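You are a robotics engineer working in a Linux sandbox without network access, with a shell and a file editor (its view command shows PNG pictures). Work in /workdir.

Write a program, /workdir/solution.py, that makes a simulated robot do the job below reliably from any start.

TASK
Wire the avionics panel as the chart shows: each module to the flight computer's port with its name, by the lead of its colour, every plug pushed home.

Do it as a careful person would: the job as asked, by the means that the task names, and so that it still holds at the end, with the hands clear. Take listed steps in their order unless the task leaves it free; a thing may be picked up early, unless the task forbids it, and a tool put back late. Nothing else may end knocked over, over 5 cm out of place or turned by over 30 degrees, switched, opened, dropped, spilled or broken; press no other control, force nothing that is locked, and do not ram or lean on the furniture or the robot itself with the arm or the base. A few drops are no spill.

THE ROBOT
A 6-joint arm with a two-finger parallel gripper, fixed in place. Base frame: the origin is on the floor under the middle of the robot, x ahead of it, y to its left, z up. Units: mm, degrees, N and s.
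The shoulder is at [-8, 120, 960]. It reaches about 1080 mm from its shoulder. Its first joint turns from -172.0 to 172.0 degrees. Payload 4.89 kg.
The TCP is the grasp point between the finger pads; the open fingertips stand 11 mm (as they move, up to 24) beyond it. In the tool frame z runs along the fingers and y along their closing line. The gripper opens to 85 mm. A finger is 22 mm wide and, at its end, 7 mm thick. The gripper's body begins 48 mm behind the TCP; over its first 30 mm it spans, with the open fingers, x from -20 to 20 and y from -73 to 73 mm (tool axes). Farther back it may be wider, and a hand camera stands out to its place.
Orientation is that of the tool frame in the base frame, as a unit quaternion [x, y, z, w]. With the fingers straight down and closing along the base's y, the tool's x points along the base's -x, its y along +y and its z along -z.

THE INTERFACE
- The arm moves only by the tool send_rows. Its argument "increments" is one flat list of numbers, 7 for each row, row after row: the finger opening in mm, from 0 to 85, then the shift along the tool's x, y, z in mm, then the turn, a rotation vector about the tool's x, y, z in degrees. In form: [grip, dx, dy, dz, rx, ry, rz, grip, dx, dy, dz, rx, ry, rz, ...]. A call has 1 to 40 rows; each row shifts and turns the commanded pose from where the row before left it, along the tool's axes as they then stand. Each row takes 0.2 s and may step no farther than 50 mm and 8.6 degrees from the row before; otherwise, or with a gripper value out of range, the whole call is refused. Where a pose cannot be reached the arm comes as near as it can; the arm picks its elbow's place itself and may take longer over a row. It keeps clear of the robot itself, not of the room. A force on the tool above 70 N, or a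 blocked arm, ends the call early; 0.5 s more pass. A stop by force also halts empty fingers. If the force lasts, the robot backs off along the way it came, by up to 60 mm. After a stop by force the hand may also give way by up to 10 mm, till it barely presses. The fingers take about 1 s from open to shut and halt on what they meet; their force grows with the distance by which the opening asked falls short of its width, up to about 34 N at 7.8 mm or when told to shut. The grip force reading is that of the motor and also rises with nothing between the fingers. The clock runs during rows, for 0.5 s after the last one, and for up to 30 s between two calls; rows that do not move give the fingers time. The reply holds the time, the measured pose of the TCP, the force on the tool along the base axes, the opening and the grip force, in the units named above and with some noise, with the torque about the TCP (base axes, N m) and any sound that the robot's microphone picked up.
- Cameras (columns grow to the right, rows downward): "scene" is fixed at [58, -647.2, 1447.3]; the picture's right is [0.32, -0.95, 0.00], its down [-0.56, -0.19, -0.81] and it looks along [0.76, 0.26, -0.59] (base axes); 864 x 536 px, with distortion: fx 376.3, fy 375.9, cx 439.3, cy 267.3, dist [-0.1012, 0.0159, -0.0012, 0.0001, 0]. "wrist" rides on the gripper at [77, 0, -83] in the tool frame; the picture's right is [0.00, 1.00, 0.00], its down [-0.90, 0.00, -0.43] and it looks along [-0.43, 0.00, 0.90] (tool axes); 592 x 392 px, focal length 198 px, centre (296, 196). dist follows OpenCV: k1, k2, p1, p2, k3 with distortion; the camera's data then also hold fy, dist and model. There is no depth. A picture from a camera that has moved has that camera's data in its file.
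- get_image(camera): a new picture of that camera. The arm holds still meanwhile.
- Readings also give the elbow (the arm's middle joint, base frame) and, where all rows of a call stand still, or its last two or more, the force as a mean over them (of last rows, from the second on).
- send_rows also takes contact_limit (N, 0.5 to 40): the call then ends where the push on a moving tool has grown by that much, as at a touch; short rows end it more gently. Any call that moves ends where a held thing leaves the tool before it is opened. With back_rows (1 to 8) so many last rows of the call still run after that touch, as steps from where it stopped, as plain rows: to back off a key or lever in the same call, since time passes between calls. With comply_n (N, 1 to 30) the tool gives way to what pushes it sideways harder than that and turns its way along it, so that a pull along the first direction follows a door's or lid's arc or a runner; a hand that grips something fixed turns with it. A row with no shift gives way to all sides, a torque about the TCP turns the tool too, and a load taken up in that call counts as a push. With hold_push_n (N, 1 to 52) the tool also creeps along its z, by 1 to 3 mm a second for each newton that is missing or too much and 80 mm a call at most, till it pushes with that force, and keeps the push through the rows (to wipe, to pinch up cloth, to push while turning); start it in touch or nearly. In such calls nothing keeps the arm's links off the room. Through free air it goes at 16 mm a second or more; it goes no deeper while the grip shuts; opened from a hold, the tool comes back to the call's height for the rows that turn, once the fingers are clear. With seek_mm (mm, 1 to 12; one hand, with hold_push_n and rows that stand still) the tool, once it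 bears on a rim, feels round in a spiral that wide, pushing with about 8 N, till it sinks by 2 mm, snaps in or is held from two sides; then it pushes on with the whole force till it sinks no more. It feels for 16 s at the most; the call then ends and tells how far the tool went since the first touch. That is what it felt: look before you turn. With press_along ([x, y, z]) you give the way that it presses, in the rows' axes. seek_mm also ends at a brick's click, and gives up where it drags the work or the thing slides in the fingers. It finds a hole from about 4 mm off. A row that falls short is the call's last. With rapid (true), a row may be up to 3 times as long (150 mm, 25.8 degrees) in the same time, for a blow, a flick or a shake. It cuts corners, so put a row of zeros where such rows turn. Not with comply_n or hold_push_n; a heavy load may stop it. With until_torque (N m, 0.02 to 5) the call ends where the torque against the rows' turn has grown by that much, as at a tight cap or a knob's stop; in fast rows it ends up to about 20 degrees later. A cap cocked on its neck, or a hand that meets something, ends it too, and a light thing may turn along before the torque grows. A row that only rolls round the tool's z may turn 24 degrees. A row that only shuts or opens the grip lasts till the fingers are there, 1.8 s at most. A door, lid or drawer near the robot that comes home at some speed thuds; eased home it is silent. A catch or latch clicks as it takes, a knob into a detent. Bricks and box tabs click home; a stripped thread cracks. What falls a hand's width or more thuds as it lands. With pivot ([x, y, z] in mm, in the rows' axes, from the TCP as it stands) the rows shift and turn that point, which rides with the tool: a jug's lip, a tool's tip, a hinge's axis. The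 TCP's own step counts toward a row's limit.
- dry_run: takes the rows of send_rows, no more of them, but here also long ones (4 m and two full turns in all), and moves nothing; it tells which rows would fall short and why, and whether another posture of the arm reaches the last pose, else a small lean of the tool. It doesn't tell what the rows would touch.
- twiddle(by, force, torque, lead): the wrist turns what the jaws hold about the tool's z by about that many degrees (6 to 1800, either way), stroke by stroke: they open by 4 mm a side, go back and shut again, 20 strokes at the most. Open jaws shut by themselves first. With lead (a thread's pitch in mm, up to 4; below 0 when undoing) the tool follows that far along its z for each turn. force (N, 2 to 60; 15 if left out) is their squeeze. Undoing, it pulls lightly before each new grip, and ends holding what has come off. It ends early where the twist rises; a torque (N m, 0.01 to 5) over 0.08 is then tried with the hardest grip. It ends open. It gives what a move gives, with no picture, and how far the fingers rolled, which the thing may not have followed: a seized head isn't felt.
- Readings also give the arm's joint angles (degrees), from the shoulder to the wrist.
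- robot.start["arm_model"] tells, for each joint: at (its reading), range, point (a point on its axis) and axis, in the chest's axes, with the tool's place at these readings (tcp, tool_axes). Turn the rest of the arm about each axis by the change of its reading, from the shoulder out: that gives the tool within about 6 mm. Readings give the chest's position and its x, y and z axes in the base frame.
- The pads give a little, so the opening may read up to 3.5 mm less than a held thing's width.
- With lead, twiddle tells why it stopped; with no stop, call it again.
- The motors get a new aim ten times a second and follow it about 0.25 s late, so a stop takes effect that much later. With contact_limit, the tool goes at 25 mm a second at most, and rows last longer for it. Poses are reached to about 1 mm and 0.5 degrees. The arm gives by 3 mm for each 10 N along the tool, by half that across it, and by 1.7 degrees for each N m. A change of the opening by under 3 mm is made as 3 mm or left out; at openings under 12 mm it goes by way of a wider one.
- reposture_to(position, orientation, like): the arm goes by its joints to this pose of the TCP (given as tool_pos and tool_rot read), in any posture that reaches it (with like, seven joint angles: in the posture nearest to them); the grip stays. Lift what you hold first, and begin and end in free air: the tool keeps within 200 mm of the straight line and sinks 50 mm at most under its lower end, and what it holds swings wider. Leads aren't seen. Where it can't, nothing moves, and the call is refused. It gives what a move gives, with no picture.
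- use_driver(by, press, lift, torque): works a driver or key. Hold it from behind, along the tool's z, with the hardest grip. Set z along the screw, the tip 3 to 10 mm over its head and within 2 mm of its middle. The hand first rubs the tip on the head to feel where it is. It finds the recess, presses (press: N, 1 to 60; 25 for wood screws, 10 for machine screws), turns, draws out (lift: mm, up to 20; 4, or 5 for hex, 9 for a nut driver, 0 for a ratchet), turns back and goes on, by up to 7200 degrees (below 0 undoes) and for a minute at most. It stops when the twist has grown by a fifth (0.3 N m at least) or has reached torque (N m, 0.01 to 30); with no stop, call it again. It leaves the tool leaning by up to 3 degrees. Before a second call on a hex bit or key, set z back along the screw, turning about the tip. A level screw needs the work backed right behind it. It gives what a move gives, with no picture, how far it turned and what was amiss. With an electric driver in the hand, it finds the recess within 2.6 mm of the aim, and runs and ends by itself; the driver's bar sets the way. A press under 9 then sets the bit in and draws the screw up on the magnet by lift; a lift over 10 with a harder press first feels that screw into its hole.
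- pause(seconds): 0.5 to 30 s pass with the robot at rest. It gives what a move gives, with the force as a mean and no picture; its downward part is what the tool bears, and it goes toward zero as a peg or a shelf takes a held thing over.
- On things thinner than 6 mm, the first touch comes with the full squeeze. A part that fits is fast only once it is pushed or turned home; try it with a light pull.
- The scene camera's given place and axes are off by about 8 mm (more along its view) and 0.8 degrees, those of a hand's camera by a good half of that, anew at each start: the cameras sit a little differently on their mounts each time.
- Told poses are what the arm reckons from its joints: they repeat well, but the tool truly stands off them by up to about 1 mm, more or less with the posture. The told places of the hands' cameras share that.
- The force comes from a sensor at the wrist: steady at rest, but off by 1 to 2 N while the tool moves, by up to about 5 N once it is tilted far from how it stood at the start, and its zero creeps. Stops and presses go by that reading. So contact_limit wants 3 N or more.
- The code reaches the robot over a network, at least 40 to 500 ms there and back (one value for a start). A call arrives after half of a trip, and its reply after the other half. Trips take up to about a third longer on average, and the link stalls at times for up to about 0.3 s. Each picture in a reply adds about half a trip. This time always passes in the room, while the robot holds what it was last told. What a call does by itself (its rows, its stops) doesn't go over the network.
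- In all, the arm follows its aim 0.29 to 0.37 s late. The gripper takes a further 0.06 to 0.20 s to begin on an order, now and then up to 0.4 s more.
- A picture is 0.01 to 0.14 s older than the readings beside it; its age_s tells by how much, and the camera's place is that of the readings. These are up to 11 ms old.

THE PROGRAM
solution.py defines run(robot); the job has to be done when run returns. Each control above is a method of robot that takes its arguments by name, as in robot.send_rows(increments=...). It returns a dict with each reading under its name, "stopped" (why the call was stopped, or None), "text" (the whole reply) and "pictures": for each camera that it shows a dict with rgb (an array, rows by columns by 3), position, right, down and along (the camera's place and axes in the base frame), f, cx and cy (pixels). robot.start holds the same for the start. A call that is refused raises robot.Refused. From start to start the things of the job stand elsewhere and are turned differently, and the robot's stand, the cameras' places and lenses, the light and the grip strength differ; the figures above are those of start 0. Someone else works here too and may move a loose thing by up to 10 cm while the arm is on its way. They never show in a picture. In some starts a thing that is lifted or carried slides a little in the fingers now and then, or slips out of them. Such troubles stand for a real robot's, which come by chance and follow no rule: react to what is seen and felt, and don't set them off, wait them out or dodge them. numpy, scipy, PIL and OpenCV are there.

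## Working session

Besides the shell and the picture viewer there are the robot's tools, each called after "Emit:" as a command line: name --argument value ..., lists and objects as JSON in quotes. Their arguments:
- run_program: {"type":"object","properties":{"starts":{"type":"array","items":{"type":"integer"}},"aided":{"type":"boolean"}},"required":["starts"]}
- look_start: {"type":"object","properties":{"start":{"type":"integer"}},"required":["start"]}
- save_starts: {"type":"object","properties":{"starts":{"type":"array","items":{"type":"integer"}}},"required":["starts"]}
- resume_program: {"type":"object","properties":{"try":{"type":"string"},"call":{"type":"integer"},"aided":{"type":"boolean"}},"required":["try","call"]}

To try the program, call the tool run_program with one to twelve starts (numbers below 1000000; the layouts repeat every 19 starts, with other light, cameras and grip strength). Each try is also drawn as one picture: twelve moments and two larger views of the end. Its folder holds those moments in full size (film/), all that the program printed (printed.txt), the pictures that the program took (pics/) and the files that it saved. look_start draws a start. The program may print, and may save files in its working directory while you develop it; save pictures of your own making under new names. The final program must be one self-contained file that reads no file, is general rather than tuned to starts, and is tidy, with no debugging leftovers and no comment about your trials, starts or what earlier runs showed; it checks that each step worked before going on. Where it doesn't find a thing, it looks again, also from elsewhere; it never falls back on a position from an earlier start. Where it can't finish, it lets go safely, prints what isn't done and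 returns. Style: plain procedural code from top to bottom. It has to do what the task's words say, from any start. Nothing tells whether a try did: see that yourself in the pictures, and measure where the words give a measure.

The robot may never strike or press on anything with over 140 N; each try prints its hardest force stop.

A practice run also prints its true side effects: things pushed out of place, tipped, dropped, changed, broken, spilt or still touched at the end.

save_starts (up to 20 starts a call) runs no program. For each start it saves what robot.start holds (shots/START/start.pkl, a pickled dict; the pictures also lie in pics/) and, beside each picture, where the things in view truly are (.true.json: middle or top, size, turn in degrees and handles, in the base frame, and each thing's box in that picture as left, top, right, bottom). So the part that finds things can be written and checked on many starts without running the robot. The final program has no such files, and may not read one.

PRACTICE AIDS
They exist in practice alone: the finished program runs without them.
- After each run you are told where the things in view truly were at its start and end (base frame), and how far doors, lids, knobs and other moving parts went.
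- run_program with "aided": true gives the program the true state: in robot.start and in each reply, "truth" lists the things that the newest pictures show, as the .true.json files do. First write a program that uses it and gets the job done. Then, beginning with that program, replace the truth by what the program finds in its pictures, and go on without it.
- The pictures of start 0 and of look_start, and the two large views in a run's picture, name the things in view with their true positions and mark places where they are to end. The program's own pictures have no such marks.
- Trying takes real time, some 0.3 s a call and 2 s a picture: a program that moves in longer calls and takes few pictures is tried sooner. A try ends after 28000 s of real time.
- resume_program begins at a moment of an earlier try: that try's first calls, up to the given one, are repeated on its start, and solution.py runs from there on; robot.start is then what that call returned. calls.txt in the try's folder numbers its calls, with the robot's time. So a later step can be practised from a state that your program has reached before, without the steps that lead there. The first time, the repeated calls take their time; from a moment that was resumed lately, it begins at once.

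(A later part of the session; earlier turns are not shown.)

```bash
cd /workdir; ls; ls dev; wc -l dev/p1.py dev/p2.py dev/p3.py; cat dev/mk.sh; cat dev/p1.py
```

```text
dev
pics
runs
shots
solution.py
start0
__pycache__
bak1
bak2
bak3
bak4
bak5
cal0.py
collect.py
e1.py
ev.py
ev2.py
ex.py
exp.py
first.py
hook.py
lay.py
lg.py
lg2.py
lib0.py
mk.sh
mkexp.sh
ortho.py
p1.py
p2.py
p2aid.py
p3.py
r1.py
r2.py
r3.py
r4.py
s1.py
s2.py
s3.py
s4.py
s5.py
s6.py
t1.py
t2.py
t3.py
v0.py
v1.py
v2.py
v3.py
v4.py
w0.py
w1.py
x0.npy
  402 dev/p1.py
  148 dev/p2.py
  473 dev/p3.py
 1023 total
#!/bin/sh
# mk.sh dbg -> development build, mk.sh -> clean build
cd /workdir/dev
if [ "$1" = dbg ]; then cat p1.py p2.py p3.py hook.py > ../solution.py; else cat p1.py p2.py p3.py | grep -v '^ *note(' > ../solution.py; fi
cd /tmp && python3 -B -c "import sys; sys.path.insert(0,'/workdir'); import solution"
"""Wire the avionics panel: five coloured leads, each from its module to the flight computer.

Units are mm, degrees and N. The panel frame has its origin on the bench under the middle of the
flight computer's front, x into the panel, y along it to the left and z up. Plugs, sockets and hand
poses are given in that frame.
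"""
from collections import Counter, namedtuple
from itertools import product
from types import SimpleNamespace

import cv2
import numpy as np
from scipy.optimize import least_squares
from scipy.spatial.transform import Rotation

# The ports from left to right: the lead's colour, the place along the front, the label's width, and a
# spot (x, y, yaw) where the port's plug can wait without getting under the leads wired before it.
Port = namedtuple("Port", "name colour y label waiting")
GPS = Port("GPS module", "blue", 216, 54, (-110, 250, 0))
CAMERA = Port("CAMERA module", "yellow", 140, 54, (-70, 128, 0))
FC_CAMERA = Port("computer's CAMERA port", "yellow", 72, 34, (-90, 72, 0))
FC_GPS = Port("computer's GPS port", "blue", 36, 34, (-140, 190, 0))
FC_POWER = Port("computer's POWER port", "red", 0, 34, (-90, 0, 0))
FC_RADIO = Port("computer's RADIO port", "white", -36, 34, (-130, -205, 0))
FC_LIDAR = Port("computer's LIDAR port", "green", -72, 34, (-90, -80, 0))
LIDAR = Port("LIDAR module", "green", -140, 54, (-90, -145, 0))
RADIO = Port("RADIO module", "white", -216, 54, (-110, -270, 0))
POWER = Port("POWER module", "red", -292, 54, (-55, -106, -20))
PORTS = [GPS, CAMERA, FC_CAMERA, FC_GPS, FC_POWER, FC_RADIO, FC_LIDAR, LIDAR, RADIO, POWER]
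PORT_HEIGHT = 34.0
PANEL_HEIGHT = 56.0
LABEL_ROWS = [(0.0, 49.0, 10.0), (12.0, 56.0, 14.0)]  # front and top: x, z, and depth as seen from above

# The connectors: the body's width and height, the finger opening to take it with, the socket's hole, how far
# the metal nose stands ahead of the body's middle, and how deep it goes in.
FLAT = SimpleNamespace(width=17.0, height=10.0, opening=26.0, hole=(13.0, 5.5), round=False, nose=25.0, depth=9.3)
SQUARE = SimpleNamespace(width=16.0, height=13.0, opening=25.0, hole=(13.0, 9.5), round=False, nose=28.0, depth=13.3)
BARREL = SimpleNamespace(width=13.0, height=12.0, opening=22.0, hole=(6.5, 6.5), round=True, nose=26.0, depth=10.0)
KINDS = {"blue": FLAT, "yellow": FLAT, "white": FLAT, "green": SQUARE, "red": BARREL}
BODY_LENGTH = 28.0

# The strong colours: hue, and the saturations between which a pixel begins to count.
HUES = {"red": (3, 0.25, 0.52), "yellow": (47, 0.25, 0.55), "green": (126, 0.12, 0.27), "blue": (218, 0.18, 0.38)}

WIDE_OPEN = 85.0
SHUT = 0.0
FINGER_REACH = 23.7  # from the TCP to the tips of nearly shut fingers
FINGER_HALF_WIDTH = 11.0
FINGER_THICKNESS = 7.0
MOST_YAW = 145.0
CARRY_HEIGHT = 58.0

# Where to look from, in turn: for the panel (base frame), and for the plugs (shifts of the usual places).
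PANEL_LOOKOUTS = [(690, 75, 1020), (640, -100, 1060), (640, 250, 1060), (560, 75, 1120)]
SURVEY_SHIFTS = [(0, 0, 0), (0, 50, 0), (-70, -50, 60)]

# In a washed-out picture a white lead shows only in the hand's shadow. From these places that covers its side.
SHADOW_LOOKOUTS = [(x, y, 115) for y in (-36, -126, -216, -306, -396) for x in (-35, -145)]

# Where to try a socket, in turn: sideways and upward from where it should be.
PROBES = [(0, 0), (0, -1.8), (-1.8, 0), (1.8, 0), (0, 1.8), (-1.8, -1.8), (1.8, -1.8), (-1.8, 1.8), (1.8, 1.8),
          (0, -3.6), (0, 3.6), (-3.4, 0), (3.4, 0)]

# Corners of the hand in the tool frame, with the fingers a little open.
HAND_CORNERS = np.array([(a * x, b * y, z) for a in (-1, 1) for b in (-1, 1)
                         for x, y, z in ((11, 21, 20), (14, 27, -12), (20, 40, -30), (20, 62, -48))]
                        + [(-57, 30, -72), (-57, -30, -72)], float)


class Trouble(Exception):
    """The job cannot go on."""


# ---------------------------------------------------------------- geometry

def turn(yaw):
    return Rotation.from_euler("z", yaw, degrees=True).as_matrix()


def hand(yaw=0.0, lean=0.0, roll=0.0):
    """Tool axes: fingers down, the camera behind, and the wrist leaning back by lean."""
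    return Rotation.from_euler("ZYX", [yaw, -lean, roll], degrees=True).as_matrix() @ np.diag([-1.0, 1.0, -1.0])


def ramp(value, low, high):
    return np.clip((value - low) / (high - low), 0.0, 1.0)


def wrap(angle):
    return (angle + 180.0) % 360.0 - 180.0


def to_base(frame, points):
    return np.asarray(points, float) @ turn(frame[3]).T + frame[:3]


def from_base(frame, points):
    return (np.asarray(points, float) - frame[:3]) @ turn(frame[3])


def arm_sizes(start):
    """The arm's link lengths and the place where its first two axes cross."""
    model = start["arm_model"]
    point, axis = np.array(model["point"]), np.array(model["axis"])
    shoulder, elbow, wrist, tcp = point[1], point[3], point[4], np.array(model["tcp"])
    links = sum(np.linalg.norm(np.cross(b - a, axis[1])) for a, b in ((shoulder, elbow), (elbow, wrist)))
    return SimpleNamespace(root=np.array(start["chest position"]) + [point[0][0], point[0][1], shoulder[2]],
                           links=links, side=abs((point[5] - point[0]) @ axis[1]),
                           wrist=abs((tcp - point[5]) @ axis[5]), tool=abs((tcp - point[5]) @ axis[6]))


def spare_reach(job, position, axes):
    """By how much the arm could stretch farther at this pose of the hand."""
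    arm, fingers = job.arm, turn(job.frame[3]) @ axes[:, 2]
    wrist = to_base(job.frame, position) - arm.tool * fingers - arm.root
    heading = np.arctan2(wrist[1], wrist[0]) - np.arcsin(min(1.0, arm.side / np.hypot(*wrist[:2])))
    across = np.array([-np.sin(heading), np.cos(heading), 0.0])
    link = np.cross(fingers, across)
    return arm.links - np.linalg.norm(wrist - arm.side * across - arm.wrist * link / np.linalg.norm(link))


# ---------------------------------------------------------------- motion

def tool_pose(job):
    """The measured place and axes of the hand."""
    axes = Rotation.from_quat(job.reading["tool_rot"]).as_matrix()
    return from_base(job.frame, job.reading["tool_pos"]), turn(job.frame[3]).T @ axes


def set_frame(job, frame):
    """Change the frame that poses are given in."""
    frame = np.array(frame, float)
    job.aim = from_base(frame, to_base(job.frame, job.aim))
    job.axes = turn(job.frame[3] - frame[3]) @ job.axes
    job.frame = frame


def listen(job, reply):
    """Note whether a plug snapped into its socket or popped out of it."""
    job.heard |= {sound for sound in ("snap", "pop") if sound in reply["text"]}
    return reply


def send(job, rows, **options):
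    increments = [float(value) for row in rows for value in row]
    job.reading = listen(job, job.robot.send_rows(increments=increments, **options))
    return job.reading["stopped"]


def move(job, position, axes=None, grip=None, step=35.0, rest=1, **options):
    """Move the hand in a straight line. Returns why it was stopped, or None."""
    position = np.array(position, float)
    axes = job.axes if axes is None else axes
    job.grip = job.grip if grip is None else grip
    start, start_axes, way = job.aim, job.axes, position - job.aim
    swing = Rotation.from_matrix(start_axes.T @ axes).as_rotvec(degrees=True)
    count = int(max(1, np.ceil(np.linalg.norm(way) / step), np.ceil(np.linalg.norm(swing) / 8.0)))

    def axes_at(share):
        return start_axes @ Rotation.from_rotvec(swing * share, degrees=True).as_matrix()

    rows = [[job.grip, *(way @ axes_at(i / count) / count), *(swing / count)] for i in range(count)]
    rows += [[job.grip, 0, 0, 0, 0, 0, 0]] * rest
    for first in range(0, len(rows), 40):
        stopped = send(job, rows[first:first + 40], **options)
        if stopped:
            here, here_axes = tool_pose(job)
            share = np.clip((here - start) @ way / max(way @ way, 1e-6), 0.0, 1.0)
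            job.aim, job.axes = start + share * way, axes_at(share)
            if np.linalg.norm(job.aim - here) > 3.0 or np.abs(job.axes - here_axes).max() > 0.03:
                job.aim, job.axes = here, here_axes
            return stopped
    job.aim, job.axes = position, axes
    return None


def trim(job, share=1.0):
    """Take the hand's measured offset from its aim into account in the next move. For free air only."""
    here, here_axes = tool_pose(job)
    twist = Rotation.from_matrix(job.axes.T @ here_axes).as_rotvec()
    job.aim = job.aim + share * (here - job.aim)
    job.axes = job.axes @ Rotation.from_rotvec(share * twist).as_matrix()


def travel(job, position, axes, grip=None):
    """A move through free air, which must not meet anything."""
    for _ in range(2):
        stopped = move(job, position, axes, grip)
        if not stopped:
            here, here_axes = tool_pose(job)
            if np.linalg.norm(here - job.aim) > 1.5 or np.abs(here_axes - job.axes).max() > 0.015:
                trim(job, 0.7)
            return
    raise Trouble(f"the arm was stopped on its way ({stopped})")


# ---------------------------------------------------------------- pictures

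def look(job):
    return listen(job, job.robot.get_image(camera="wrist"))["pictures"]["wrist"]


def camera(picture, mount, frame):
    """The wrist camera in a frame, with its mount's error (shift, turn, focal length in %) made good."""
    axes = np.array([picture["right"], picture["down"], picture["along"]]).T
    true_axes = axes @ Rotation.from_rotvec(mount[3:6], degrees=True).as_matrix()
    return SimpleNamespace(place=from_base(frame, picture["position"] + axes @ mount[:3]),
                           axes=turn(frame[3]).T @ true_axes, f=picture["f"] * (1 + mount[6] / 100),
                           centre=np.array([picture["cx"], picture["cy"]]))


def project(cam, points):
    local = (np.asarray(points, float) - cam.place) @ cam.axes
    return cam.f * local[..., :2] / np.maximum(local[..., 2:], 1.0) + cam.centre


def sample(image, cam, points, how=cv2.INTER_LINEAR):
    """The image's values at a grid of points in space."""
    pixels = np.clip(project(cam, points), -9999, 9999).astype(np.float32)
    return cv2.remap(image, pixels[..., 0], pixels[..., 1], how)


def grid(xs, ys, zs):
    """A plane of points; one of the three arguments is a single number."""
    return np.squeeze(np.stack(np.meshgrid(xs, ys, zs, indexing="ij"), axis=-1))


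def soften(image, pixels):
    return cv2.GaussianBlur(image, (0, 0), pixels)


def balanced(picture):
    """The picture with its colour cast taken out, judged by the grey bench that fills most of it."""
    rgb = soften(picture["rgb"].astype(np.float32), 0.6)
    pixels = rgb[::4, ::4].reshape(-1, 3) + 1.0
    light = pixels.mean(axis=1)
    pixels = pixels[light >= np.percentile(light, 45)]
    cast = np.median(pixels / pixels.mean(axis=1, keepdims=True), axis=0)
    return np.minimum(rgb * (cast.max() / cast), 255.0)


def colour_maps(rgb):
    """For each of the strong colours, how far every pixel shows it (0 to 1)."""
    hue, _, value = cv2.split(cv2.cvtColor(rgb, cv2.COLOR_RGB2HSV))
    saturation = (value - rgb.min(axis=2)) / (value + 12.0)
    return {name: (ramp(saturation, low, high) * ramp(np.abs(wrap(hue - centre)), 30, 20)).astype(np.float32)
            for name, (centre, low, high) in HUES.items()}


# ---------------------------------------------------------------- finding the panel

def label_scores(maps, cam, xs, ys, height, yaw, cell):
    """How well a picture shows the rows of coloured labels, for a grid of places of the panel."""
    labels = [port for port in PORTS if port.colour in maps]
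    pad = int(330 / cell)
    wide_ys = ys[0] + cell * np.arange(-pad, len(ys) + pad)
    score = 0.0
    for x, z, depth in LABEL_ROWS:
        points = grid(xs + x, wide_ys, height + z) @ turn(yaw).T
        flat = {colour: sample(layer, cam, points) for colour, layer in maps.items()}
        for port in labels:
            size = (int(port.label / cell) | 1, int(depth / cell) | 1)
            inner = cv2.blur(flat[port.colour], size)
            around = cv2.blur(flat[port.colour], (size[0] + 2 * int(12 / cell), size[1] + 2 * int(6 / cell)))
            first = pad + int(round(port.y / cell))
            score = score + np.sqrt(np.maximum(inner - 0.6 * around, 0))[:, first:first + len(ys)]
    return score / len(labels) / len(LABEL_ROWS)


def match_labels(pictures):
    """The panel frame that all pictures agree on, and how well. One picture alone could mistake the chart for it."""
    views = [(colour_maps(balanced(picture)), camera(picture, np.zeros(7), np.zeros(4))) for picture in pictures]

    def search(xs, ys, heights, yaws, cell):
        best = (-1.0, None)
        for height, yaw in product(heights, yaws):
            score = np.min([label_scores(maps, cam, xs, ys, height, yaw, cell) for maps, cam in views], axis=0)
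            i, j = np.unravel_index(score.argmax(), score.shape)
            if score[i, j] > best[0]:
                best = (score[i, j], np.array([*(turn(yaw) @ [xs[i], ys[j], height]), yaw]))
        return best

    _, rough = search(np.arange(560, 1080, 4.0), np.arange(-320, 420, 4.0),
                      np.arange(680, 801, 12.0), np.arange(-14, 15, 2.0), 4.0)
    x, y, z = rough[:3] @ turn(rough[3])
    return search(x + np.arange(-40, 40, 2.0), y + np.arange(-30, 30, 2.0),
                  z + np.arange(-16, 17, 2.0), rough[3] + np.arange(-2, 2.1, 0.5), 2.0)


def find_panel(job):
    """Find the panel roughly, from a pair of pictures taken side by side."""
    for x, y, z in PANEL_LOOKOUTS:
        pictures = []
        for side in sorted((y - 65, y + 65), key=lambda side: abs(side - job.aim[1])):
            travel(job, (x, side, z), hand(lean=25), WIDE_OPEN)
            pictures.append(look(job))
        score, frame = match_labels(pictures)
        note("panel", round(score * 100), frame)
        if score > 0.3:
            set_frame(job, frame)
            return
    raise Trouble("the panel was not found")


def socket_patterns(kind, cell):
    """Orthonormal patterns for a socket's picture: three for its surroundings, two for hole and rim."""
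    width, height = kind.hole
    y, z = np.meshgrid(*[cell * np.arange(-n, n + 1) for n in (int((width / 2 + 3.5) / cell), int((height / 2 + 3.5) / cell))],
                       indexing="ij")
    out = np.hypot(y, z) - width / 2 if kind.round else np.maximum(abs(y) - width / 2, abs(z) - height / 2)
    hole, whole = ramp(out, cell / 2, -cell / 2), ramp(out - 1.0, cell / 2, -cell / 2)
    shapes = [np.ones_like(y), y, z] + [soften(shape, 0.7 / cell) for shape in (hole, whole - hole)]
    basis = np.linalg.qr(np.array([shape.ravel() for shape in shapes]).T)[0]
    return [column.reshape(y.shape).astype(np.float32) for column in basis.T]


def find_socket(grey, cam, port, span, cell=0.4):
    """The pixel of a port's socket, looked for within span of where it should be, or None."""
    patterns = socket_patterns(KINDS[port.colour], cell)
    steps = int(span / cell)
    ys, zs = [cell * np.arange(-(n // 2 + steps), n // 2 + steps + 1) for n in patterns[0].shape]
    points = grid(0.0, port.y + ys, PORT_HEIGHT + zs)
    pixels = project(cam, points[[0, 0, -1, -1], [0, -1, 0, -1]])
    if (pixels < 0).any() or (pixels > grey.shape[::-1]).any() or np.linalg.norm(points[0, 0] - cam.place) > 280:
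        return None
    patch = sample(grey, cam, points, cv2.INTER_CUBIC)
    patch -= patch.mean()
    parts = [cv2.matchTemplate(patch, pattern, cv2.TM_CCORR) ** 2 for pattern in patterns]
    total = cv2.matchTemplate(patch * patch, np.ones_like(patterns[0]), cv2.TM_CCORR)
    fit = (parts[3] + parts[4]) / (total - parts[0] - parts[1] - parts[2] + 0.1)
    i, j = np.unravel_index(fit.argmax(), fit.shape)
    if fit[i, j] < 0.55 or min(i, j) == 0 or max(i, j) == 2 * steps:
        return None
    dy, dz = [0.5 * (a - c) / (a - 2 * b + c - 1e-9) for a, b, c in (fit[i - 1:i + 2, j], fit[i, j - 1:j + 2])]
    return project(cam, [0.0, port.y + cell * (i + dy - steps), PORT_HEIGHT + cell * (j + dz - steps)])


def fit_panel(job, pictures, spans):
    """Fit the camera's mount and the panel frame to the sockets. Returns how many sightings agree."""
    greys = [np.log(picture["rgb"].astype(np.float32).mean(axis=2) + 8.0) for picture in pictures]
    unknown = np.concatenate([job.mount, job.frame])
    usual = np.array([15, 15, 15, 1.5, 1.5, 1.5, 0.5])

    def misses(values):
        cams = [camera(picture, values[:7], values[7:]) for picture in pictures]
        seen = [project(cams[i], [0.0, port.y, PORT_HEIGHT]) - pixel for i, port, pixel in sightings]
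        return np.concatenate(seen + [0.3 * values[:7] / usual])

    for span in spans:
        sightings = []
        for i, picture in enumerate(pictures):
            cam = camera(picture, unknown[:7], unknown[7:])
            found = [(i, port, find_socket(greys[i], cam, port, span)) for port in PORTS]
            sightings += [sighting for sighting in found if sighting[2] is not None]
        if len(sightings) < 12:
            return 0
        for loss, scale in (("soft_l1", 1.0), ("cauchy", 0.5)):
            unknown = least_squares(misses, unknown, loss=loss, f_scale=scale).x
    job.mount = unknown[:7]
    set_frame(job, unknown[7:])
    return int((np.linalg.norm(misses(unknown)[:2 * len(sightings)].reshape(-1, 2), axis=1) < 1.0).sum())


def view_sockets(job, shift):
    """Pictures of the panel's front, with the hand turned differently in each."""
    pictures = []
    for y, yaw, lean, roll in ((170, 0, 35, 0), (130, -30, 25, 0), (60, 0, 30, 22), (0, 0, 5, 0),
                               (-50, 0, 30, -22), (-130, 30, 25, 0), (-190, 0, 35, 0)):
        position = np.array([-55.0, y + shift, 85.0])
        while spare_reach(job, position, hand(yaw, lean, roll)) < 15:
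            position[0] -= 10
        travel(job, position, hand(yaw, lean, roll), WIDE_OPEN)
        pictures.append(look(job))
    return pictures


def measure_panel(job):
    pictures = []
    for shift in (0, -35, 35):
        pictures += view_sockets(job, shift)
        if fit_panel(job, pictures, (12, 5, 2)) >= 20:
            note("frame", job.frame, job.mount)
            return
    raise Trouble("the sockets could not be made out")


def new_job(robot):
    """All that is known about the job so far."""
    job = SimpleNamespace(
        robot=robot, reading=robot.start, arm=arm_sizes(robot.start), grip=WIDE_OPEN,
        frame=np.zeros(4),  # the panel frame: its origin and yaw in the base frame
        mount=np.zeros(7),  # the error of the wrist camera's given place
        drift=0.0,  # how far to the left of their reckoned places the sockets have been felt
        held=None,  # how the plug in the hand sits there
        heard=set(),  # the sounds since the last survey
        looks=0,  # which place the next survey is made from
        mistaken=[],  # what looked like plugs from afar and not from close by
        uncovered=None,  # the port whose plug has just been freed from under others
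        snapped=set(), home=set(),  # the ports whose plugs were heard to go in, and then felt to be home
        tries=Counter(), failures=Counter(), moved=Counter(), presses=Counter())
    job.aim, job.axes = tool_pose(job)
    return job
```

```bash
cd /workdir; cat dev/p2.py
```

```text
# ---------------------------------------------------------------- finding the plugs

def top_view(job, picture, middle, yaw, reach, cell, height=7.0):
    """Maps of the five lead colours on a level plane round a spot, along and across a heading."""
    xs, ys = [cell * np.arange(-int(half / cell), int(half / cell) + 1) for half in reach]
    points = grid(xs, ys, height) @ turn(yaw).T + [*middle, 0.0]
    rgb = sample(balanced(picture), camera(picture, job.mount, job.frame), points)
    maps = colour_maps(rgb)
    light = rgb.min(axis=2)
    coloured = soften(sum(maps.values()), 2.5 / cell) > 0.04
    bare = (points[..., 0] < -8) & ~coloured & (light > 0.35 * np.percentile(light, 75))
    window = (int(90 / cell),) * 2
    guess = cv2.blur(light * bare, window) / (cv2.blur(bare.astype(np.float32), window) + 1e-4)
    # White is what is lighter than the bench round it and narrower than the disc.
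    disc = cv2.getStructuringElement(cv2.MORPH_ELLIPSE, (int(28 / cell) | 1,) * 2)
    bench = cv2.medianBlur(np.where(bare, light, guess).astype(np.uint8), int(6 / cell) | 1)
    bench = cv2.morphologyEx(bench, cv2.MORPH_OPEN, disc).astype(np.float32)
    contrast = np.minimum(0.35 * bench + 3.0, np.maximum(250.0 - bench, 12.0))
    maps["white"] = ramp((light - bench) / contrast, 0.5, 1.0) * (bench > 10)
    for layer in maps.values():
        layer[points[..., 0] > -2.0] = 0.0
    return SimpleNamespace(maps=maps, points=points[..., :2], yaw=yaw, cell=cell, glare=(bench > 232).mean())


def other_colours(view, colour):
    return np.minimum(1.0, sum(layer for name, layer in view.maps.items() if name != colour))


def plug_axes(view, plug):
    """How far each point of a top view lies ahead of a plug's middle, and how far to its left."""
    return np.moveaxis((view.points - plug.place) @ turn(plug.yaw)[:2, :2], -1, 0)


def plug_patterns(kind, yaw, cell):
    """Weights for the two halves of a plug's body, and for its cable behind with none of its colour round it."""
    steps = cell * np.arange(-int(38 / cell), int(38 / cell) + 1)
    along, across, _ = np.moveaxis(grid(steps, steps, 0.0) @ turn(yaw), -1, 0)
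    end, side = BODY_LENGTH / 2 + 1, kind.width / 2 + 0.5

    def band(back, front, inner, outer, sideways=abs(across)):
        margins = (along - back, front - along, sideways - inner, outer - sideways)
        weights = np.prod([ramp(margin, -cell / 2, cell / 2) for margin in margins], axis=0)
        return (weights / weights.sum()).astype(np.float32)

    rest = (0.2 * band(-end - 20, -end, -9, 2.5) - 0.4 * band(-end, end, side, side + 6)
            - 0.3 * band(end, end + 8, -9, side) - 0.3 * band(-end - 8, -end, 4.5, side + 2))
    return band(-end, end, 2, side, across), band(-end, end, 2, side, -across), rest


def uncovered(view, colour):
    """The map of one colour, filled in where other cables lie across it."""
    layer = view.maps[colour]
    hidden = ramp(soften(other_colours(view, colour), 2 / view.cell), 0.05, 0.3) * (1 - layer)
    return layer + hidden * np.minimum(1.0, soften(layer, 3 / view.cell) / (soften(1 - hidden, 3 / view.cell) + 0.05))


def match_plugs(view, colour, yaws, least, farthest=0.0):
    """The plugs of one colour in a top view whose ends stay short of x = farthest, the clearest first."""
    kind, layer, scores = KINDS[colour], uncovered(view, colour), []
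    for yaw in yaws:
        left, right, rest = [cv2.filter2D(layer, -1, pattern, borderType=cv2.BORDER_CONSTANT)
                             for pattern in plug_patterns(kind, yaw, view.cell)]
        extent = max(17.0, kind.nose * abs(np.cos(np.radians(view.yaw + yaw))))
        scores.append((0.4 * (left + right) - 0.3 * abs(left - right) + rest) * (view.points[..., 0] + extent < farthest))
    scores = np.array(scores)
    best, plugs = scores.max(axis=0), []
    while best.max() > least:
        i, j = np.unravel_index(best.argmax(), best.shape)
        plug = SimpleNamespace(colour=colour, place=view.points[i, j], score=best[i, j],
                               yaw=wrap(view.yaw + yaws[scores[:, i, j].argmax()]))
        plugs.append(plug)
        along, across = plug_axes(view, plug)
        best[(abs(along + 6) < 32) & (abs(across) < 14)] = 0.0
    return plugs


def seat(job, picture, port):
    """The plug in a port, with its place counted from where it sits when home, or None."""
    kind = KINDS[port.colour]
    home = np.array([kind.depth - kind.nose, port.y])
    view = top_view(job, picture, home - [20, 0], 0.0, (45, 45), 0.75, PORT_HEIGHT + 1)
    for plug in match_plugs(view, port.colour, np.arange(-24, 25, 2), 0.35, farthest=20):
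        plug.place = plug.place - home
        if abs(plug.place[1]) < 9 and plug.place[0] > -9:
            return plug
    return None


def loose_plugs(job, scene, colour, least=0.36):
    """The clearest plugs of one colour on the bench, as many at most as there are empty ports for them."""
    ports = [port for port in PORTS if port.colour == colour]
    found = [plug for view in scene.views for plug in match_plugs(view, colour, np.arange(-180, 180, 10), least, 3.0)]
    # A plug in a port shows in the top view too, somewhere under that port.
    taken = [((-10, port.y), 32) for port in ports if scene.seats[port]]
    taken += [(plug.place, 16) for plug in job.mistaken if plug.colour == colour]
    plugs = []
    for plug in sorted(found, key=lambda plug: -plug.score):
        if all(np.linalg.norm(plug.place - place) > radius for place, radius in taken):
            plugs.append(plug)
            taken.append((plug.place, 16))
    return plugs[:sum(not scene.seats[port] for port in ports)]


def add_view(job, scene, position, reach):
    """Look down on the bench from one place, and note the filled ports nearby."""
    position = np.array(position, float)
    while spare_reach(job, position, hand()) < 15:
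        position[0] -= 10
    travel(job, position, hand(), WIDE_OPEN)
    picture = look(job)
    scene.views.append(top_view(job, picture, position[:2] - [50, 0], 0.0, (150, reach), 2.0))
    for port in PORTS:
        if abs(port.y - position[1]) < 0.85 * reach and position[0] > -position[2]:
            scene.seats[port] = scene.seats[port] or seat(job, picture, port)


def survey(job, shift):
    """Look over the bench. Returns the top views, the loose plugs, and the plug or None in each port."""
    scene = SimpleNamespace(views=[], plugs=[], seats=dict.fromkeys(PORTS))
    for y in sorted((140, -215), key=lambda y: abs(y - job.aim[1])):
        add_view(job, scene, np.add((-95, y, 217), shift), 250)
    if max(view.glare for view in scene.views) > 0.15:
        for position in SHADOW_LOOKOUTS:
            add_view(job, scene, position, 100)
    for colour in KINDS:
        scene.plugs += loose_plugs(job, scene, colour)
    return scene


def inspect(job, plug):
    """Look closely at a plug. Returns it as it lies now, with a top view, or None if it isn't there."""
    for aside in (0, 8, -30, 30):
        yaw = np.clip(plug.yaw, -MOST_YAW, MOST_YAW)
        position, axes = np.array([*plug.place, 115.0]) + turn(yaw) @ [30, aside, 0], hand(yaw, 15)
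        while spare_reach(job, position, axes) < 12:
            position[0] -= 5
        travel(job, position, axes, KINDS[plug.colour].opening)
        view = top_view(job, look(job), plug.place, plug.yaw, (70, 70), 1.0)
        found = match_plugs(view, plug.colour, np.arange(-180, 180, 4), 0.42, 3.0)
        found = [other for other in found if np.linalg.norm(other.place - plug.place) < 20]
        if found:
            turned, plug = abs(wrap(found[0].yaw - plug.yaw)), found[0]
            plug.view = view
            if turned < 25:
                return plug
    return None
```

```bash
cd /workdir; sed -n 1,420p dev/p3.py
```

```text
# ---------------------------------------------------------------- picking up and putting down

def grasp_position(place, yaw, axes, height=0.8, behind=3.5):
    """Where the hand stands to hold a plug, with the fingertips' lowest corner at a height."""
    drop = FINGER_HALF_WIDTH * abs(axes[2, 0]) + 15.0 * abs(axes[2, 1])
    return np.array([*place, height + drop]) - turn(yaw) @ [behind, 0, 0] - FINGER_REACH * axes[:, 2]


def panel_gap(position, axes):
    """How far the hand stays in front of the panel, which steps back towards its top."""
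    corners = position + HAND_CORNERS @ axes.T
    heights = corners[:, 2]
    return (np.select([heights < 10, heights < PANEL_HEIGHT + 4, heights < 88], [-4.0, 0.0, 26.0], 40.0) - corners[:, 0]).min()


def port_lean(job, port):
    """The least lean of the hand that brings a port within easy reach."""
    for lean in range(0, 30, 5):
        if spare_reach(job, grasp_position((-5, port.y), 0, hand(0, lean), 45), hand(0, lean)) > 15:
            return lean
    return 30


def choose_grasp(job, plug, port):
    """Hand axes for a plug, and whether the plug can go into its port with that hold."""
    yaw = np.clip(plug.yaw, -MOST_YAW, MOST_YAW)
    grasps = [(hand(yaw, lean), True) for lean in range(port_lean(job, port), 31, 5)]
    grasps += [(hand(0, tilt) @ turn(-share * yaw), False) for share in (1.0, 0.85, 0.7) for tilt in range(0, 31, 5)]

    def room(grasp):
        position = grasp_position(plug.place, yaw, grasp[0])
        return min(panel_gap(position, grasp[0]) - 2, spare_reach(job, position, grasp[0]) - 15, 0.0)

    return max(grasps, key=room)


def choose_approach(plug, attempt):
    """Where beside the plug the fingers can come down clear of other cables, and whether any lie close."""
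    kind, view = KINDS[plug.colour], plug.view
    along, across = plug_axes(view, plug)
    own = ((abs(along) < 20) & (abs(across) < kind.width / 2 + 3)) | ((along < 0) & (abs(across) < 5 - 0.2 * along - 2))
    foreign = np.maximum(other_colours(view, plug.colour), view.maps[plug.colour] * ~own)
    foreign[(along > 12) & (along < 32) & (abs(across) < 9)] = 0.0
    half_span = kind.opening / 2 + FINGER_THICKNESS + 1

    def clutter(offset):
        under = (abs(along + 3.5 - offset[0]) < FINGER_HALF_WIDTH + 1) & (abs(across - offset[1]) < half_span)
        too_near = (view.points[..., 0] > -8) & under
        return (foreign[under].sum() + 5.0 * too_near.sum() * any(offset)) * view.cell ** 2

    offsets = [np.array(offset) for offset in product((0, -14, -28, 14), (0, 10, -10, 20, -20, 32, -32))]
    offsets.sort(key=lambda offset: max(clutter(offset), 12.0) + 0.4 * np.linalg.norm(offset))
    return turn(plug.yaw) @ [*offsets[2 * (attempt // 4) % 6], 0.0], clutter((0, 0)) > 12.0


def nose_place(job):
    """The measured place of the held plug's nose."""
    position, axes = tool_pose(job)
    return position + axes @ job.held.nose


def move_nose(job, target, yaw=0.0, **options):
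    """Bring the held plug's nose to a place, with the plug at a yaw."""
    axes = turn(yaw) @ job.held.axes
    return move(job, np.array(target) - axes @ job.held.nose, axes, **options)


def record_hold(job, kind, middle, axes, square):
    """Note how the plug just gripped, whose middle is at a known place, sits in the hand."""
    here, here_axes = tool_pose(job)
    yaw = np.degrees(np.arctan2(-axes[0, 1], axes[1, 1]))
    nose = here_axes.T @ (middle + turn(yaw) @ [kind.nose, 0, 0] - here)
    job.held = SimpleNamespace(kind=kind, width=job.reading["width"], nose=nose * [1, 0, 1], axes=turn(-yaw) @ axes,
                               square=square)


def holding(job):
    return abs(job.reading["width"] - job.held.width) < 1.3


def let_go(job, kind):
    """Open the fingers a little and take the hand up and away."""
    move(job, job.aim, grip=kind.opening - 1, rest=1)
    job.held = None
    move(job, job.aim - 24 * job.axes[:, 2], step=12, rest=0)
    travel(job, [job.aim[0] - 8, job.aim[1], 105], job.axes)


def pinch(job, plug, axes, attempt):
    """Close the fingers on a plug, nudging other cables aside. Returns their opening, or 0 if they were blocked."""
    kind = KINDS[plug.colour]
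    offset, crowded = choose_approach(plug, attempt)
    position = grasp_position(plug.place, plug.yaw, axes, height=0.0)
    note("approach", offset, crowded, True, "gap", panel_gap(position, axes))

    def above(height):
        return position + height * axes[:, 2] / axes[2, 2]

    travel(job, above(46) + offset, axes, kind.opening)
    trim(job, 0.8)
    stopped = move(job, above(kind.height + 1.5) + offset, axes, step=4, contact_limit=3.5)
    if not stopped and offset.any():
        stopped = move(job, above(kind.height + 1.5), axes, step=4, contact_limit=4)
    if not stopped:
        trim(job, 0.8)
        move(job, above(3.5 if crowded and attempt % 4 == 1 else -3.5), axes, step=1.6, contact_limit=3.5)
    height = tool_pose(job)[0][2] - position[2]
    if stopped or height > kind.height - 4.5:
        note("blocked", stopped and "stop", height)
        return 0.0
    move(job, job.aim + [0, 0, 1.2], rest=0)
    move(job, job.aim, grip=SHUT, rest=2)
    note("grip", job.reading["width"], tool_pose(job)[0] - position)
    return job.reading["width"]


def pick_up(job, plug, port, attempt):
    """Take hold of a plug on the bench. Returns whether that worked."""
    kind = KINDS[plug.colour]
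    axes, square = choose_grasp(job, plug, port)
    width = pinch(job, plug, axes, attempt)
    # A round plug fits at any roll, so it may also be held across its corners.
    widest = np.hypot(kind.width, kind.height) if kind.round and attempt else kind.width + 1.3
    if not kind.width - 1.3 < width < widest:
        if abs(width - kind.height) < 1.3:
            # It lies on its side. Off the bench, the twist in its cable can turn it back.
            move(job, job.aim + [0, 0, 30], step=10, contact_limit=6)
        let_go(job, kind)
        return False
    record_hold(job, kind, [*plug.place, (kind.height + width - kind.width) / 2], axes, square)
    return True


def drag_out(job, scene, plug, port):
    """Slide the fingers up to a hemmed-in plug from behind, and draw it along the bench into the open."""
    kind, yaw = KINDS[plug.colour], np.clip(plug.yaw, -MOST_YAW, MOST_YAW)
    axes, back = hand(yaw, 30), turn(yaw) @ [-1.0, 0.0, 0.0]
    position = grasp_position(plug.place, yaw, axes, height=0.0, behind=9.0)
    run_up = next((way for way in (30, 20, 10) if panel_gap(position + way * back, axes) > 2), 0)
    if panel_gap(position, axes) < 0 or spare_reach(job, position + run_up * back, axes) < 5:
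        return
    travel(job, position + run_up * back + [0, 0, 50], axes, kind.opening + 4)
    trim(job, 0.8)
    move(job, position + run_up * back - [0, 0, 2], axes, step=3, contact_limit=3.5)
    note("drag from", tool_pose(job)[0][2] - position[2])
    if tool_pose(job)[0][2] - position[2] > 9:
        let_go(job, kind)
        return
    move(job, job.aim + [0, 0, 2], rest=0)
    move(job, job.aim - run_up * back, step=3, contact_limit=3.5)
    move(job, job.aim, grip=SHUT, rest=2)
    note("drag", job.reading["width"], tool_pose(job)[0] - position)
    if job.reading["width"] > kind.height - 2:
        wanted = plug.place + [-45, np.clip(port.waiting[1] - plug.place[1], -30, 30)]
        target = job.aim + [*(free_spot(scene, plug.colour, wanted) - plug.place), 1]
        for waypoint in (job.aim + 15 * back + [0, 0, 1], target):
            move(job, waypoint, step=5, contact_limit=7)
    let_go(job, kind)


def lift(job, height=CARRY_HEIGHT):
    """Raise the held plug, away from the panel. Returns whether it is still held."""
    move(job, job.aim + [min(0.0, -22 - nose_place(job)[0]), 0, 5], step=10, rest=0, contact_limit=6)
    move(job, job.aim + [0, 0, height - nose_place(job)[2]], step=15, rest=0)
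    return holding(job)


def carry(job, target, yaw=0.0):
    """Take the held plug's nose to a place, without tugging. Returns whether it got there, still held."""
    for limit in (5, 8):
        if not holding(job):
            return False
        if not move_nose(job, target, yaw, contact_limit=limit):
            return holding(job)
        note("carry stopped", tool_force(job), nose_place(job))
    return False


def draw_back(job, gap):
    """Pull the held plug straight back until its nose is at least that far from the panel."""
    if nose_place(job)[0] > -gap:
        move(job, job.aim - [nose_place(job)[0] + gap, 0, 0], step=5, contact_limit=20)


def put_down(job, kind):
    """Lower the held plug onto the bench where it is, and let go."""
    if job.reading["width"] > 2:
        draw_back(job, 40)
        low = job.aim - [0, 0, nose_place(job)[2] - kind.height / 2]
        if not move(job, low + [0, 0, 9], step=5, rest=0, contact_limit=4):
            move(job, low, step=1.6, contact_limit=4)
    let_go(job, kind)


def free_spot(scene, colour, wanted):
    """The place nearest to the wanted one where a plug would lie clear of the other leads."""
    view = min(scene.views[:2], key=lambda view: abs(view.points[0, :, 1].mean() - wanted[1]))
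    clutter = cv2.blur(other_colours(view, colour), (int(50 / view.cell) | 1, int(64 / view.cell) | 1))
    cost = np.linalg.norm((view.points - wanted) * [0.4, 1.0], axis=2) + 300 * clutter
    cost[(view.points[..., 0] > -54) | (view.points[..., 0] < -210)] = np.inf
    return view.points[np.unravel_index(cost.argmin(), cost.shape)]


def set_aside(job, scene, port, x, y, yaw, height=30.0):
    """Lay the held plug on the bench, as near to a spot as there is room."""
    kind = job.held.kind
    lift(job, height)
    carry(job, [*free_spot(scene, port.colour, (x, y)), height] + turn(yaw) @ [kind.nose, 0, 0], yaw)
    put_down(job, kind)


# ---------------------------------------------------------------- plugging in

def find_mouth(job, port):
    """Feel the panel's face with the nose, then try the socket gently. Returns the face's x once it enters."""
    kind, above = job.held.kind, PORT_HEIGHT + 13
    if move_nose(job, (-9, port.y, above), step=5, rest=0, contact_limit=6):
        return None
    if not move_nose(job, (9, port.y, above), step=1.0, contact_limit=4):
        return None
    face = nose_place(job)[0]
    for dy, dz in PROBES:
        mouth = np.array([face, port.y + job.drift + dy, PORT_HEIGHT + dz])
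        move(job, job.aim - [6, 0, 0], rest=0)
        move_nose(job, mouth - [6, 0, 0], step=8)
        for gap in (3.5, 1.5):
            trim(job, 0.9)
            move_nose(job, mouth - [gap, 0, 0])
        err = nose_place(job) - mouth
        job.heard.discard("snap")
        move_nose(job, mouth + [kind.depth + 7, 0, 0], step=0.8, contact_limit=14)
        note("probe", round(face, 1), (dy, dz), "err", err[1:], "got", nose_place(job) - mouth, "snap" in job.heard)
        if not holding(job):
            return None
        if nose_place(job)[0] - face > 3:
            return face
    return None


def push_home(job, travel_left):
    """Push the held plug straight ahead with a firm force. Returns whether it came up against a stop."""
    return bool(move(job, job.aim + [travel_left + 14, 0, 0], step=0.9, contact_limit=25))


def plug_in(job, port):
    """Put the held plug into a port and let go of it there. Returns whether it went in."""
    kind = job.held.kind
    job.snapped.discard(port)
    face = find_mouth(job, port)
    if face is None:
        return False
    for pushes_left in (2, 1, 0):
        push_home(job, face + kind.depth - nose_place(job)[0])
        depth = nose_place(job)[0] - face
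        note("home", depth, "snap" in job.heard)
        if "snap" in job.heard or depth < 4.5 or not pushes_left:
            break
        # A plug that sits askew in the fingers wedges part way in. Gripped anew, it is in line with the socket.
        move(job, job.aim - [1, 0, 0], grip=job.held.width + 4, rest=3)
        move(job, job.aim, grip=SHUT, rest=2)
        if not holding(job):
            return False
    if "snap" in job.heard:
        job.snapped.add(port)
    elif depth < kind.depth - 3:
        return False
    job.drift = (job.drift + np.clip(nose_place(job)[1] - port.y, -2.5, 2.5)) / 2
    note("d", job.drift)
    let_go(job, kind)
    return True


def hold_seated(job, port, seated):
    """Close the fingers on a plug that sits in its port. Returns whether they hold it."""
    kind, axes = KINDS[port.colour], hand(0, port_lean(job, port))
    place = (kind.depth - kind.nose, port.y + job.drift)
    position = grasp_position(place, 0, axes, PORT_HEIGHT - kind.height / 2 + 0.8, behind=4.0)
    travel(job, position + [0, 0, 50], axes, kind.opening + (2 if abs(seated.yaw) > 7 else 0))
    travel(job, position + [0, 0, 22], axes)
    trim(job, 0.9)
    move(job, position, axes, step=2.5, contact_limit=3.5)
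    if tool_pose(job)[0][2] - position[2] > kind.height - 4:
        return False
    move(job, job.aim, grip=SHUT, rest=2)
    note("hold", port.y, job.reading["width"], tool_pose(job)[0] - position)
    return job.reading["width"] > kind.height - 1.3


def press(job, port, seated):
    """Push a plug that sits in its port once more. It is home if it has snapped in and now goes no farther."""
    job.heard.discard("snap")
    if hold_seated(job, port, seated):
        before = tool_pose(job)[0]
        firm = push_home(job, 6)
        note("press", port.y, tool_pose(job)[0] - before, "snap" in job.heard)
        if "snap" in job.heard:
            job.snapped.add(port)
        if firm and port in job.snapped:
            job.home.add(port)
    let_go(job, KINDS[port.colour])


def unplug(job, scene, port):
    """Pull a plug out of its port and lay it on the bench."""
    kind = KINDS[port.colour]
    note("unplug", port.y)
    if not hold_seated(job, port, scene.seats[port]):
        let_go(job, kind)
        return
    record_hold(job, kind, [kind.depth - kind.nose, port.y, PORT_HEIGHT], job.axes, True)
    draw_back(job, 25)
    set_aside(job, scene, port, -110, port.y, 0)


# ---------------------------------------------------------------- the order of work

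def pair_up(job, scene, last_look):
    """Give each empty port a loose plug of its colour, the left plug to the left port.

    A lead of which one plug can't be made out waits until the bench has been seen from everywhere."""
    pairs = {}
    for colour in KINDS:
        ports = [port for port in PORTS if port.colour == colour and not scene.seats[port]]
        plugs = sorted((plug for plug in scene.plugs if plug.colour == colour), key=lambda plug: -plug.place[1])
        if len(plugs) == len(ports):
            pairs.update(zip(ports, plugs))
        elif plugs and last_look:
            pairs[min(ports, key=lambda port: (port in job.snapped, abs(port.y - plugs[0].place[1])))] = plugs[0]
    return pairs


def in_lane(plug, port):
    """Whether a plug lies where the cable from a port will hang."""
    middle = np.mean([other.y for other in PORTS if other.colour == port.colour])
    bend = port.y if port.colour == "red" else middle + 34 * np.sign(port.y - middle)
    lane = np.interp(plug.place[0], (-200, 0), (bend, port.y))
    return plug.place[0] > -240 and abs(plug.place[1] - lane) < (20 if plug.colour in (port.colour, "red") else 32)


def next_step(pairs, moved):
    """The port whose plug is to be taken next, and whether it is only to be moved to its waiting spot.

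    Inner loops are wired before the ones that cross them, and no loose plug may end under a wired cable."""
    order = [FC_POWER, FC_CAMERA, CAMERA, FC_GPS, GPS, FC_LIDAR, LIDAR, FC_RADIO, RADIO, POWER]
    if FC_CAMERA in pairs and in_lane(pairs[FC_CAMERA], FC_POWER):
        order[:2] = FC_CAMERA, FC_POWER
    if any(port in pairs and in_lane(pairs[port], CAMERA) for port in (FC_GPS, GPS)):
        order[2:5] = FC_GPS, GPS, CAMERA
    port = next(port for port in order if port in pairs)
    in_the_way = [other for other in pairs if other != port and in_lane(pairs[other], port)]
    if port.colour == "green" and POWER in pairs:
        # The last red plug waits midway between the green strands. If there is no room for it, it is wired now.
        x, y = pairs[POWER].place - POWER.waiting[:2]
        room = all(abs(plug.place[1] - POWER.waiting[1]) > 38 or plug.place[0] < -125
                   for plug in pairs.values() if plug.colour != "red")
        if abs(y) > 22 and not room:
            return POWER, False
        astray = abs(y) > 14 or not -70 < x < 15
        in_the_way = [POWER] * bool(room and astray) + [other for other in in_the_way if other != POWER]
    for other in in_the_way:
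        if moved[other] < 2:
            return other, True
    return port, False


def ports_above(scene, plug, depth, width):
    """The filled ports whose plugs or cables hang over a loose plug near the panel, the nearest first."""
    ports = [port for port in PORTS if scene.seats[port] and plug.place[0] > -depth and abs(port.y - plug.place[1]) < width]
    return sorted(ports, key=lambda port: abs(port.y - plug.place[1]))


def take(job, scene, port, plug):
    """Try for a hold on a loose plug, by other means after each failure. Returns whether it is held."""
    failures = job.failures[port]
    job.failures[port] += 1
    if failures >= 4 and ports_above(scene, plug, 100, 32):
        for other in ports_above(scene, plug, 100, 32):
            unplug(job, scene, other)
        job.failures[port], job.uncovered = 0, port
    elif failures % 4 == 2 or (failures == 0 and ports_above(scene, plug, 42, 32)):
        drag_out(job, scene, plug, port)
    elif pick_up(job, plug, port, failures):
        job.failures[port], job.uncovered = 0, None
    return job.held is not None


def deliver(job, scene, port, plug):
    """Put the held plug into its port, or on a free spot if it cannot go in as it is held."""
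    if not job.held.square:
        set_aside(job, scene, port, plug.place[0] - 40, plug.place[1], 0)
    elif not (lift(job) and carry(job, (-35, port.y, CARRY_HEIGHT))):
        note("carry failed", job.reading["width"])
        put_down(job, job.held.kind)
    elif not plug_in(job, port):
        note("not in", job.reading["width"])
        draw_back(job, 25)
        set_aside(job, scene, port, -90, port.y, 0)


def work_on(job, scene, pairs):
    """Do the next step with one of the loose plugs."""
    port, only_move = (job.uncovered, False) if job.uncovered in pairs else next_step(pairs, job.moved)
    note("==", port.colour, port.y, "move" if only_move else "", pairs[port].place, round(pairs[port].yaw), "t", job.reading["clock"], "filled", sum(map(bool, scene.seats.values())))
    plug = inspect(job, pairs[port])
    if plug is None:
        note("not there")
        job.mistaken.append(pairs[port])
        return
    job.home, job.mistaken, job.looks = set(), [], 0
    job.tries[port] += 1
    if not take(job, scene, port, plug):
        return
    if only_move:
        job.moved[port] += 1
        set_aside(job, scene, port, *port.waiting)
    else:
        deliver(job, scene, port, plug)
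```

```bash
cd /workdir; sed -n 420,480p dev/p3.py; cat dev/hook.py; cat dev/lg2.py
```

```text
def press_all(job, scene):
    """Press the plugs not yet felt to be home, and take out one that stays jammed. Returns whether any was due."""
    due = [port for port in PORTS if scene.seats[port] and port not in job.home and job.presses[port] < 5]
    for port in due:
        job.presses[port] += 1
        if job.presses[port] == 3 and port not in job.snapped:
            unplug(job, scene, port)
        else:
            press(job, port, scene.seats[port])
    return bool(due)


def wire_panel(job):
    """Work until every port is seen to hold its plug, and each has been felt to be home since the last disturbance."""
    for _ in range(60):
        scene = survey(job, SURVEY_SHIFTS[job.looks])
        last_look = job.looks == len(SURVEY_SHIFTS) - 1
        job.home = {port for port in job.home if scene.seats[port] and "pop" not in job.heard}
        job.heard.clear()
        pairs = {port: plug for port, plug in pair_up(job, scene, last_look).items() if job.tries[port] < 14}
        if pairs:
            work_on(job, scene, pairs)
        elif not all(scene.seats.values()) and not last_look:
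            note("== blind", [p.y for p, s in scene.seats.items() if not s], "t", job.reading["clock"])
            job.mistaken, job.looks = [], job.looks + 1
        else:
            note("seats", [(p.y, np.round(s.place, 1).tolist(), s.yaw) for p, s in scene.seats.items() if s])
            if not press_all(job, scene):
                return


def stand_clear(job):
    """Lay down whatever is held and raise the hand."""
    if job.held:
        put_down(job, job.held.kind)
    if job.frame.any() and job.aim[2] < 150:
        move(job, [min(job.aim[0], -60), job.aim[1], 180], contact_limit=15)


def run(robot):
    job = new_job(robot)
    for steps in ((find_panel, measure_panel, wire_panel), (stand_clear,)):
        try:
            for step in steps:
                step(job)
        except (Trouble, robot.Refused) as trouble:
            print(f"Had to stop: {trouble}")
    for port in PORTS:
        if port not in job.home:
            print(f"Not done: the {port.colour} lead is not known to be home in the {port.name}.")
    if len(job.home) == len(PORTS):
        print("All five leads are wired and all ten plugs are home.")


# ---- development hook
import pickle as _pickle, time as _time, traceback as _tb
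_views = []
_log = open("log.txt", "w")
def note(*a):
    print(*[np.round(x, 1).tolist() if isinstance(x, (np.ndarray, np.floating)) else x for x in a], f"[v{len(_views)}]", file=_log, flush=True)
_look, _run = look, run
def look(job):
    r = listen(job, job.robot.get_image(camera="wrist")); p = r["pictures"]["wrist"]
    import sys as _s
    _views.append(dict(picture=p, truth=r.get("truth"), frame=job.frame.copy(), mount=job.mount.copy(), who=(lambda n: n if n != "add_view" else "survey" if job.aim[2] > 150 else "shadow")(_s._getframe(1).f_code.co_name),
                       reading={k: v for k, v in job.reading.items() if k not in ("pictures", "truth")}, held=getattr(job, "held", None)))
    return p
def run(robot):
    t0 = _time.time()
    try:
        _run(robot)
    finally:
        _pickle.dump(_views, open("out.pkl", "wb"))
        print("real", round(_time.time() - t0), "cpu", round(_time.process_time()))
def tool_force(job):
    """The force on the hand, as a mean where the reading has one."""
    return np.array(job.reading.get("mean force", job.reading["ft_force"])) @ turn(job.frame[3])
_listen = listen
def listen(job, reply):
    for l in reply["text"].splitlines():
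        if l.startswith("heard") and "snap" not in l: note("!" + l)
    return _listen(job, reply)
import sys,subprocess,re
# only unusual steps
for d in sys.argv[1:]:
    out=subprocess.run(['python3','lg.py',d],capture_output=True,text=True).stdout.splitlines()
    for l in out:
        if l.startswith('panel') and 'frame' in l: continue
        l=re.sub(r'P-?\d+:-?0\.[0-6]\b ?','',l); l=re.sub(r' t \d+\.\d','',l); l=re.sub(r'\.0\b','',l)
        if re.fullmatch(r'== \w+ -?\d+  \S+ -?\d+ \[v\d+\] +(gap \S+ )?w\S+ z[0-2](\.\d)? p\S+ home \S+ T d \S+',l) or l.strip()=='seats 10 []': continue
        print(l[:230])
```

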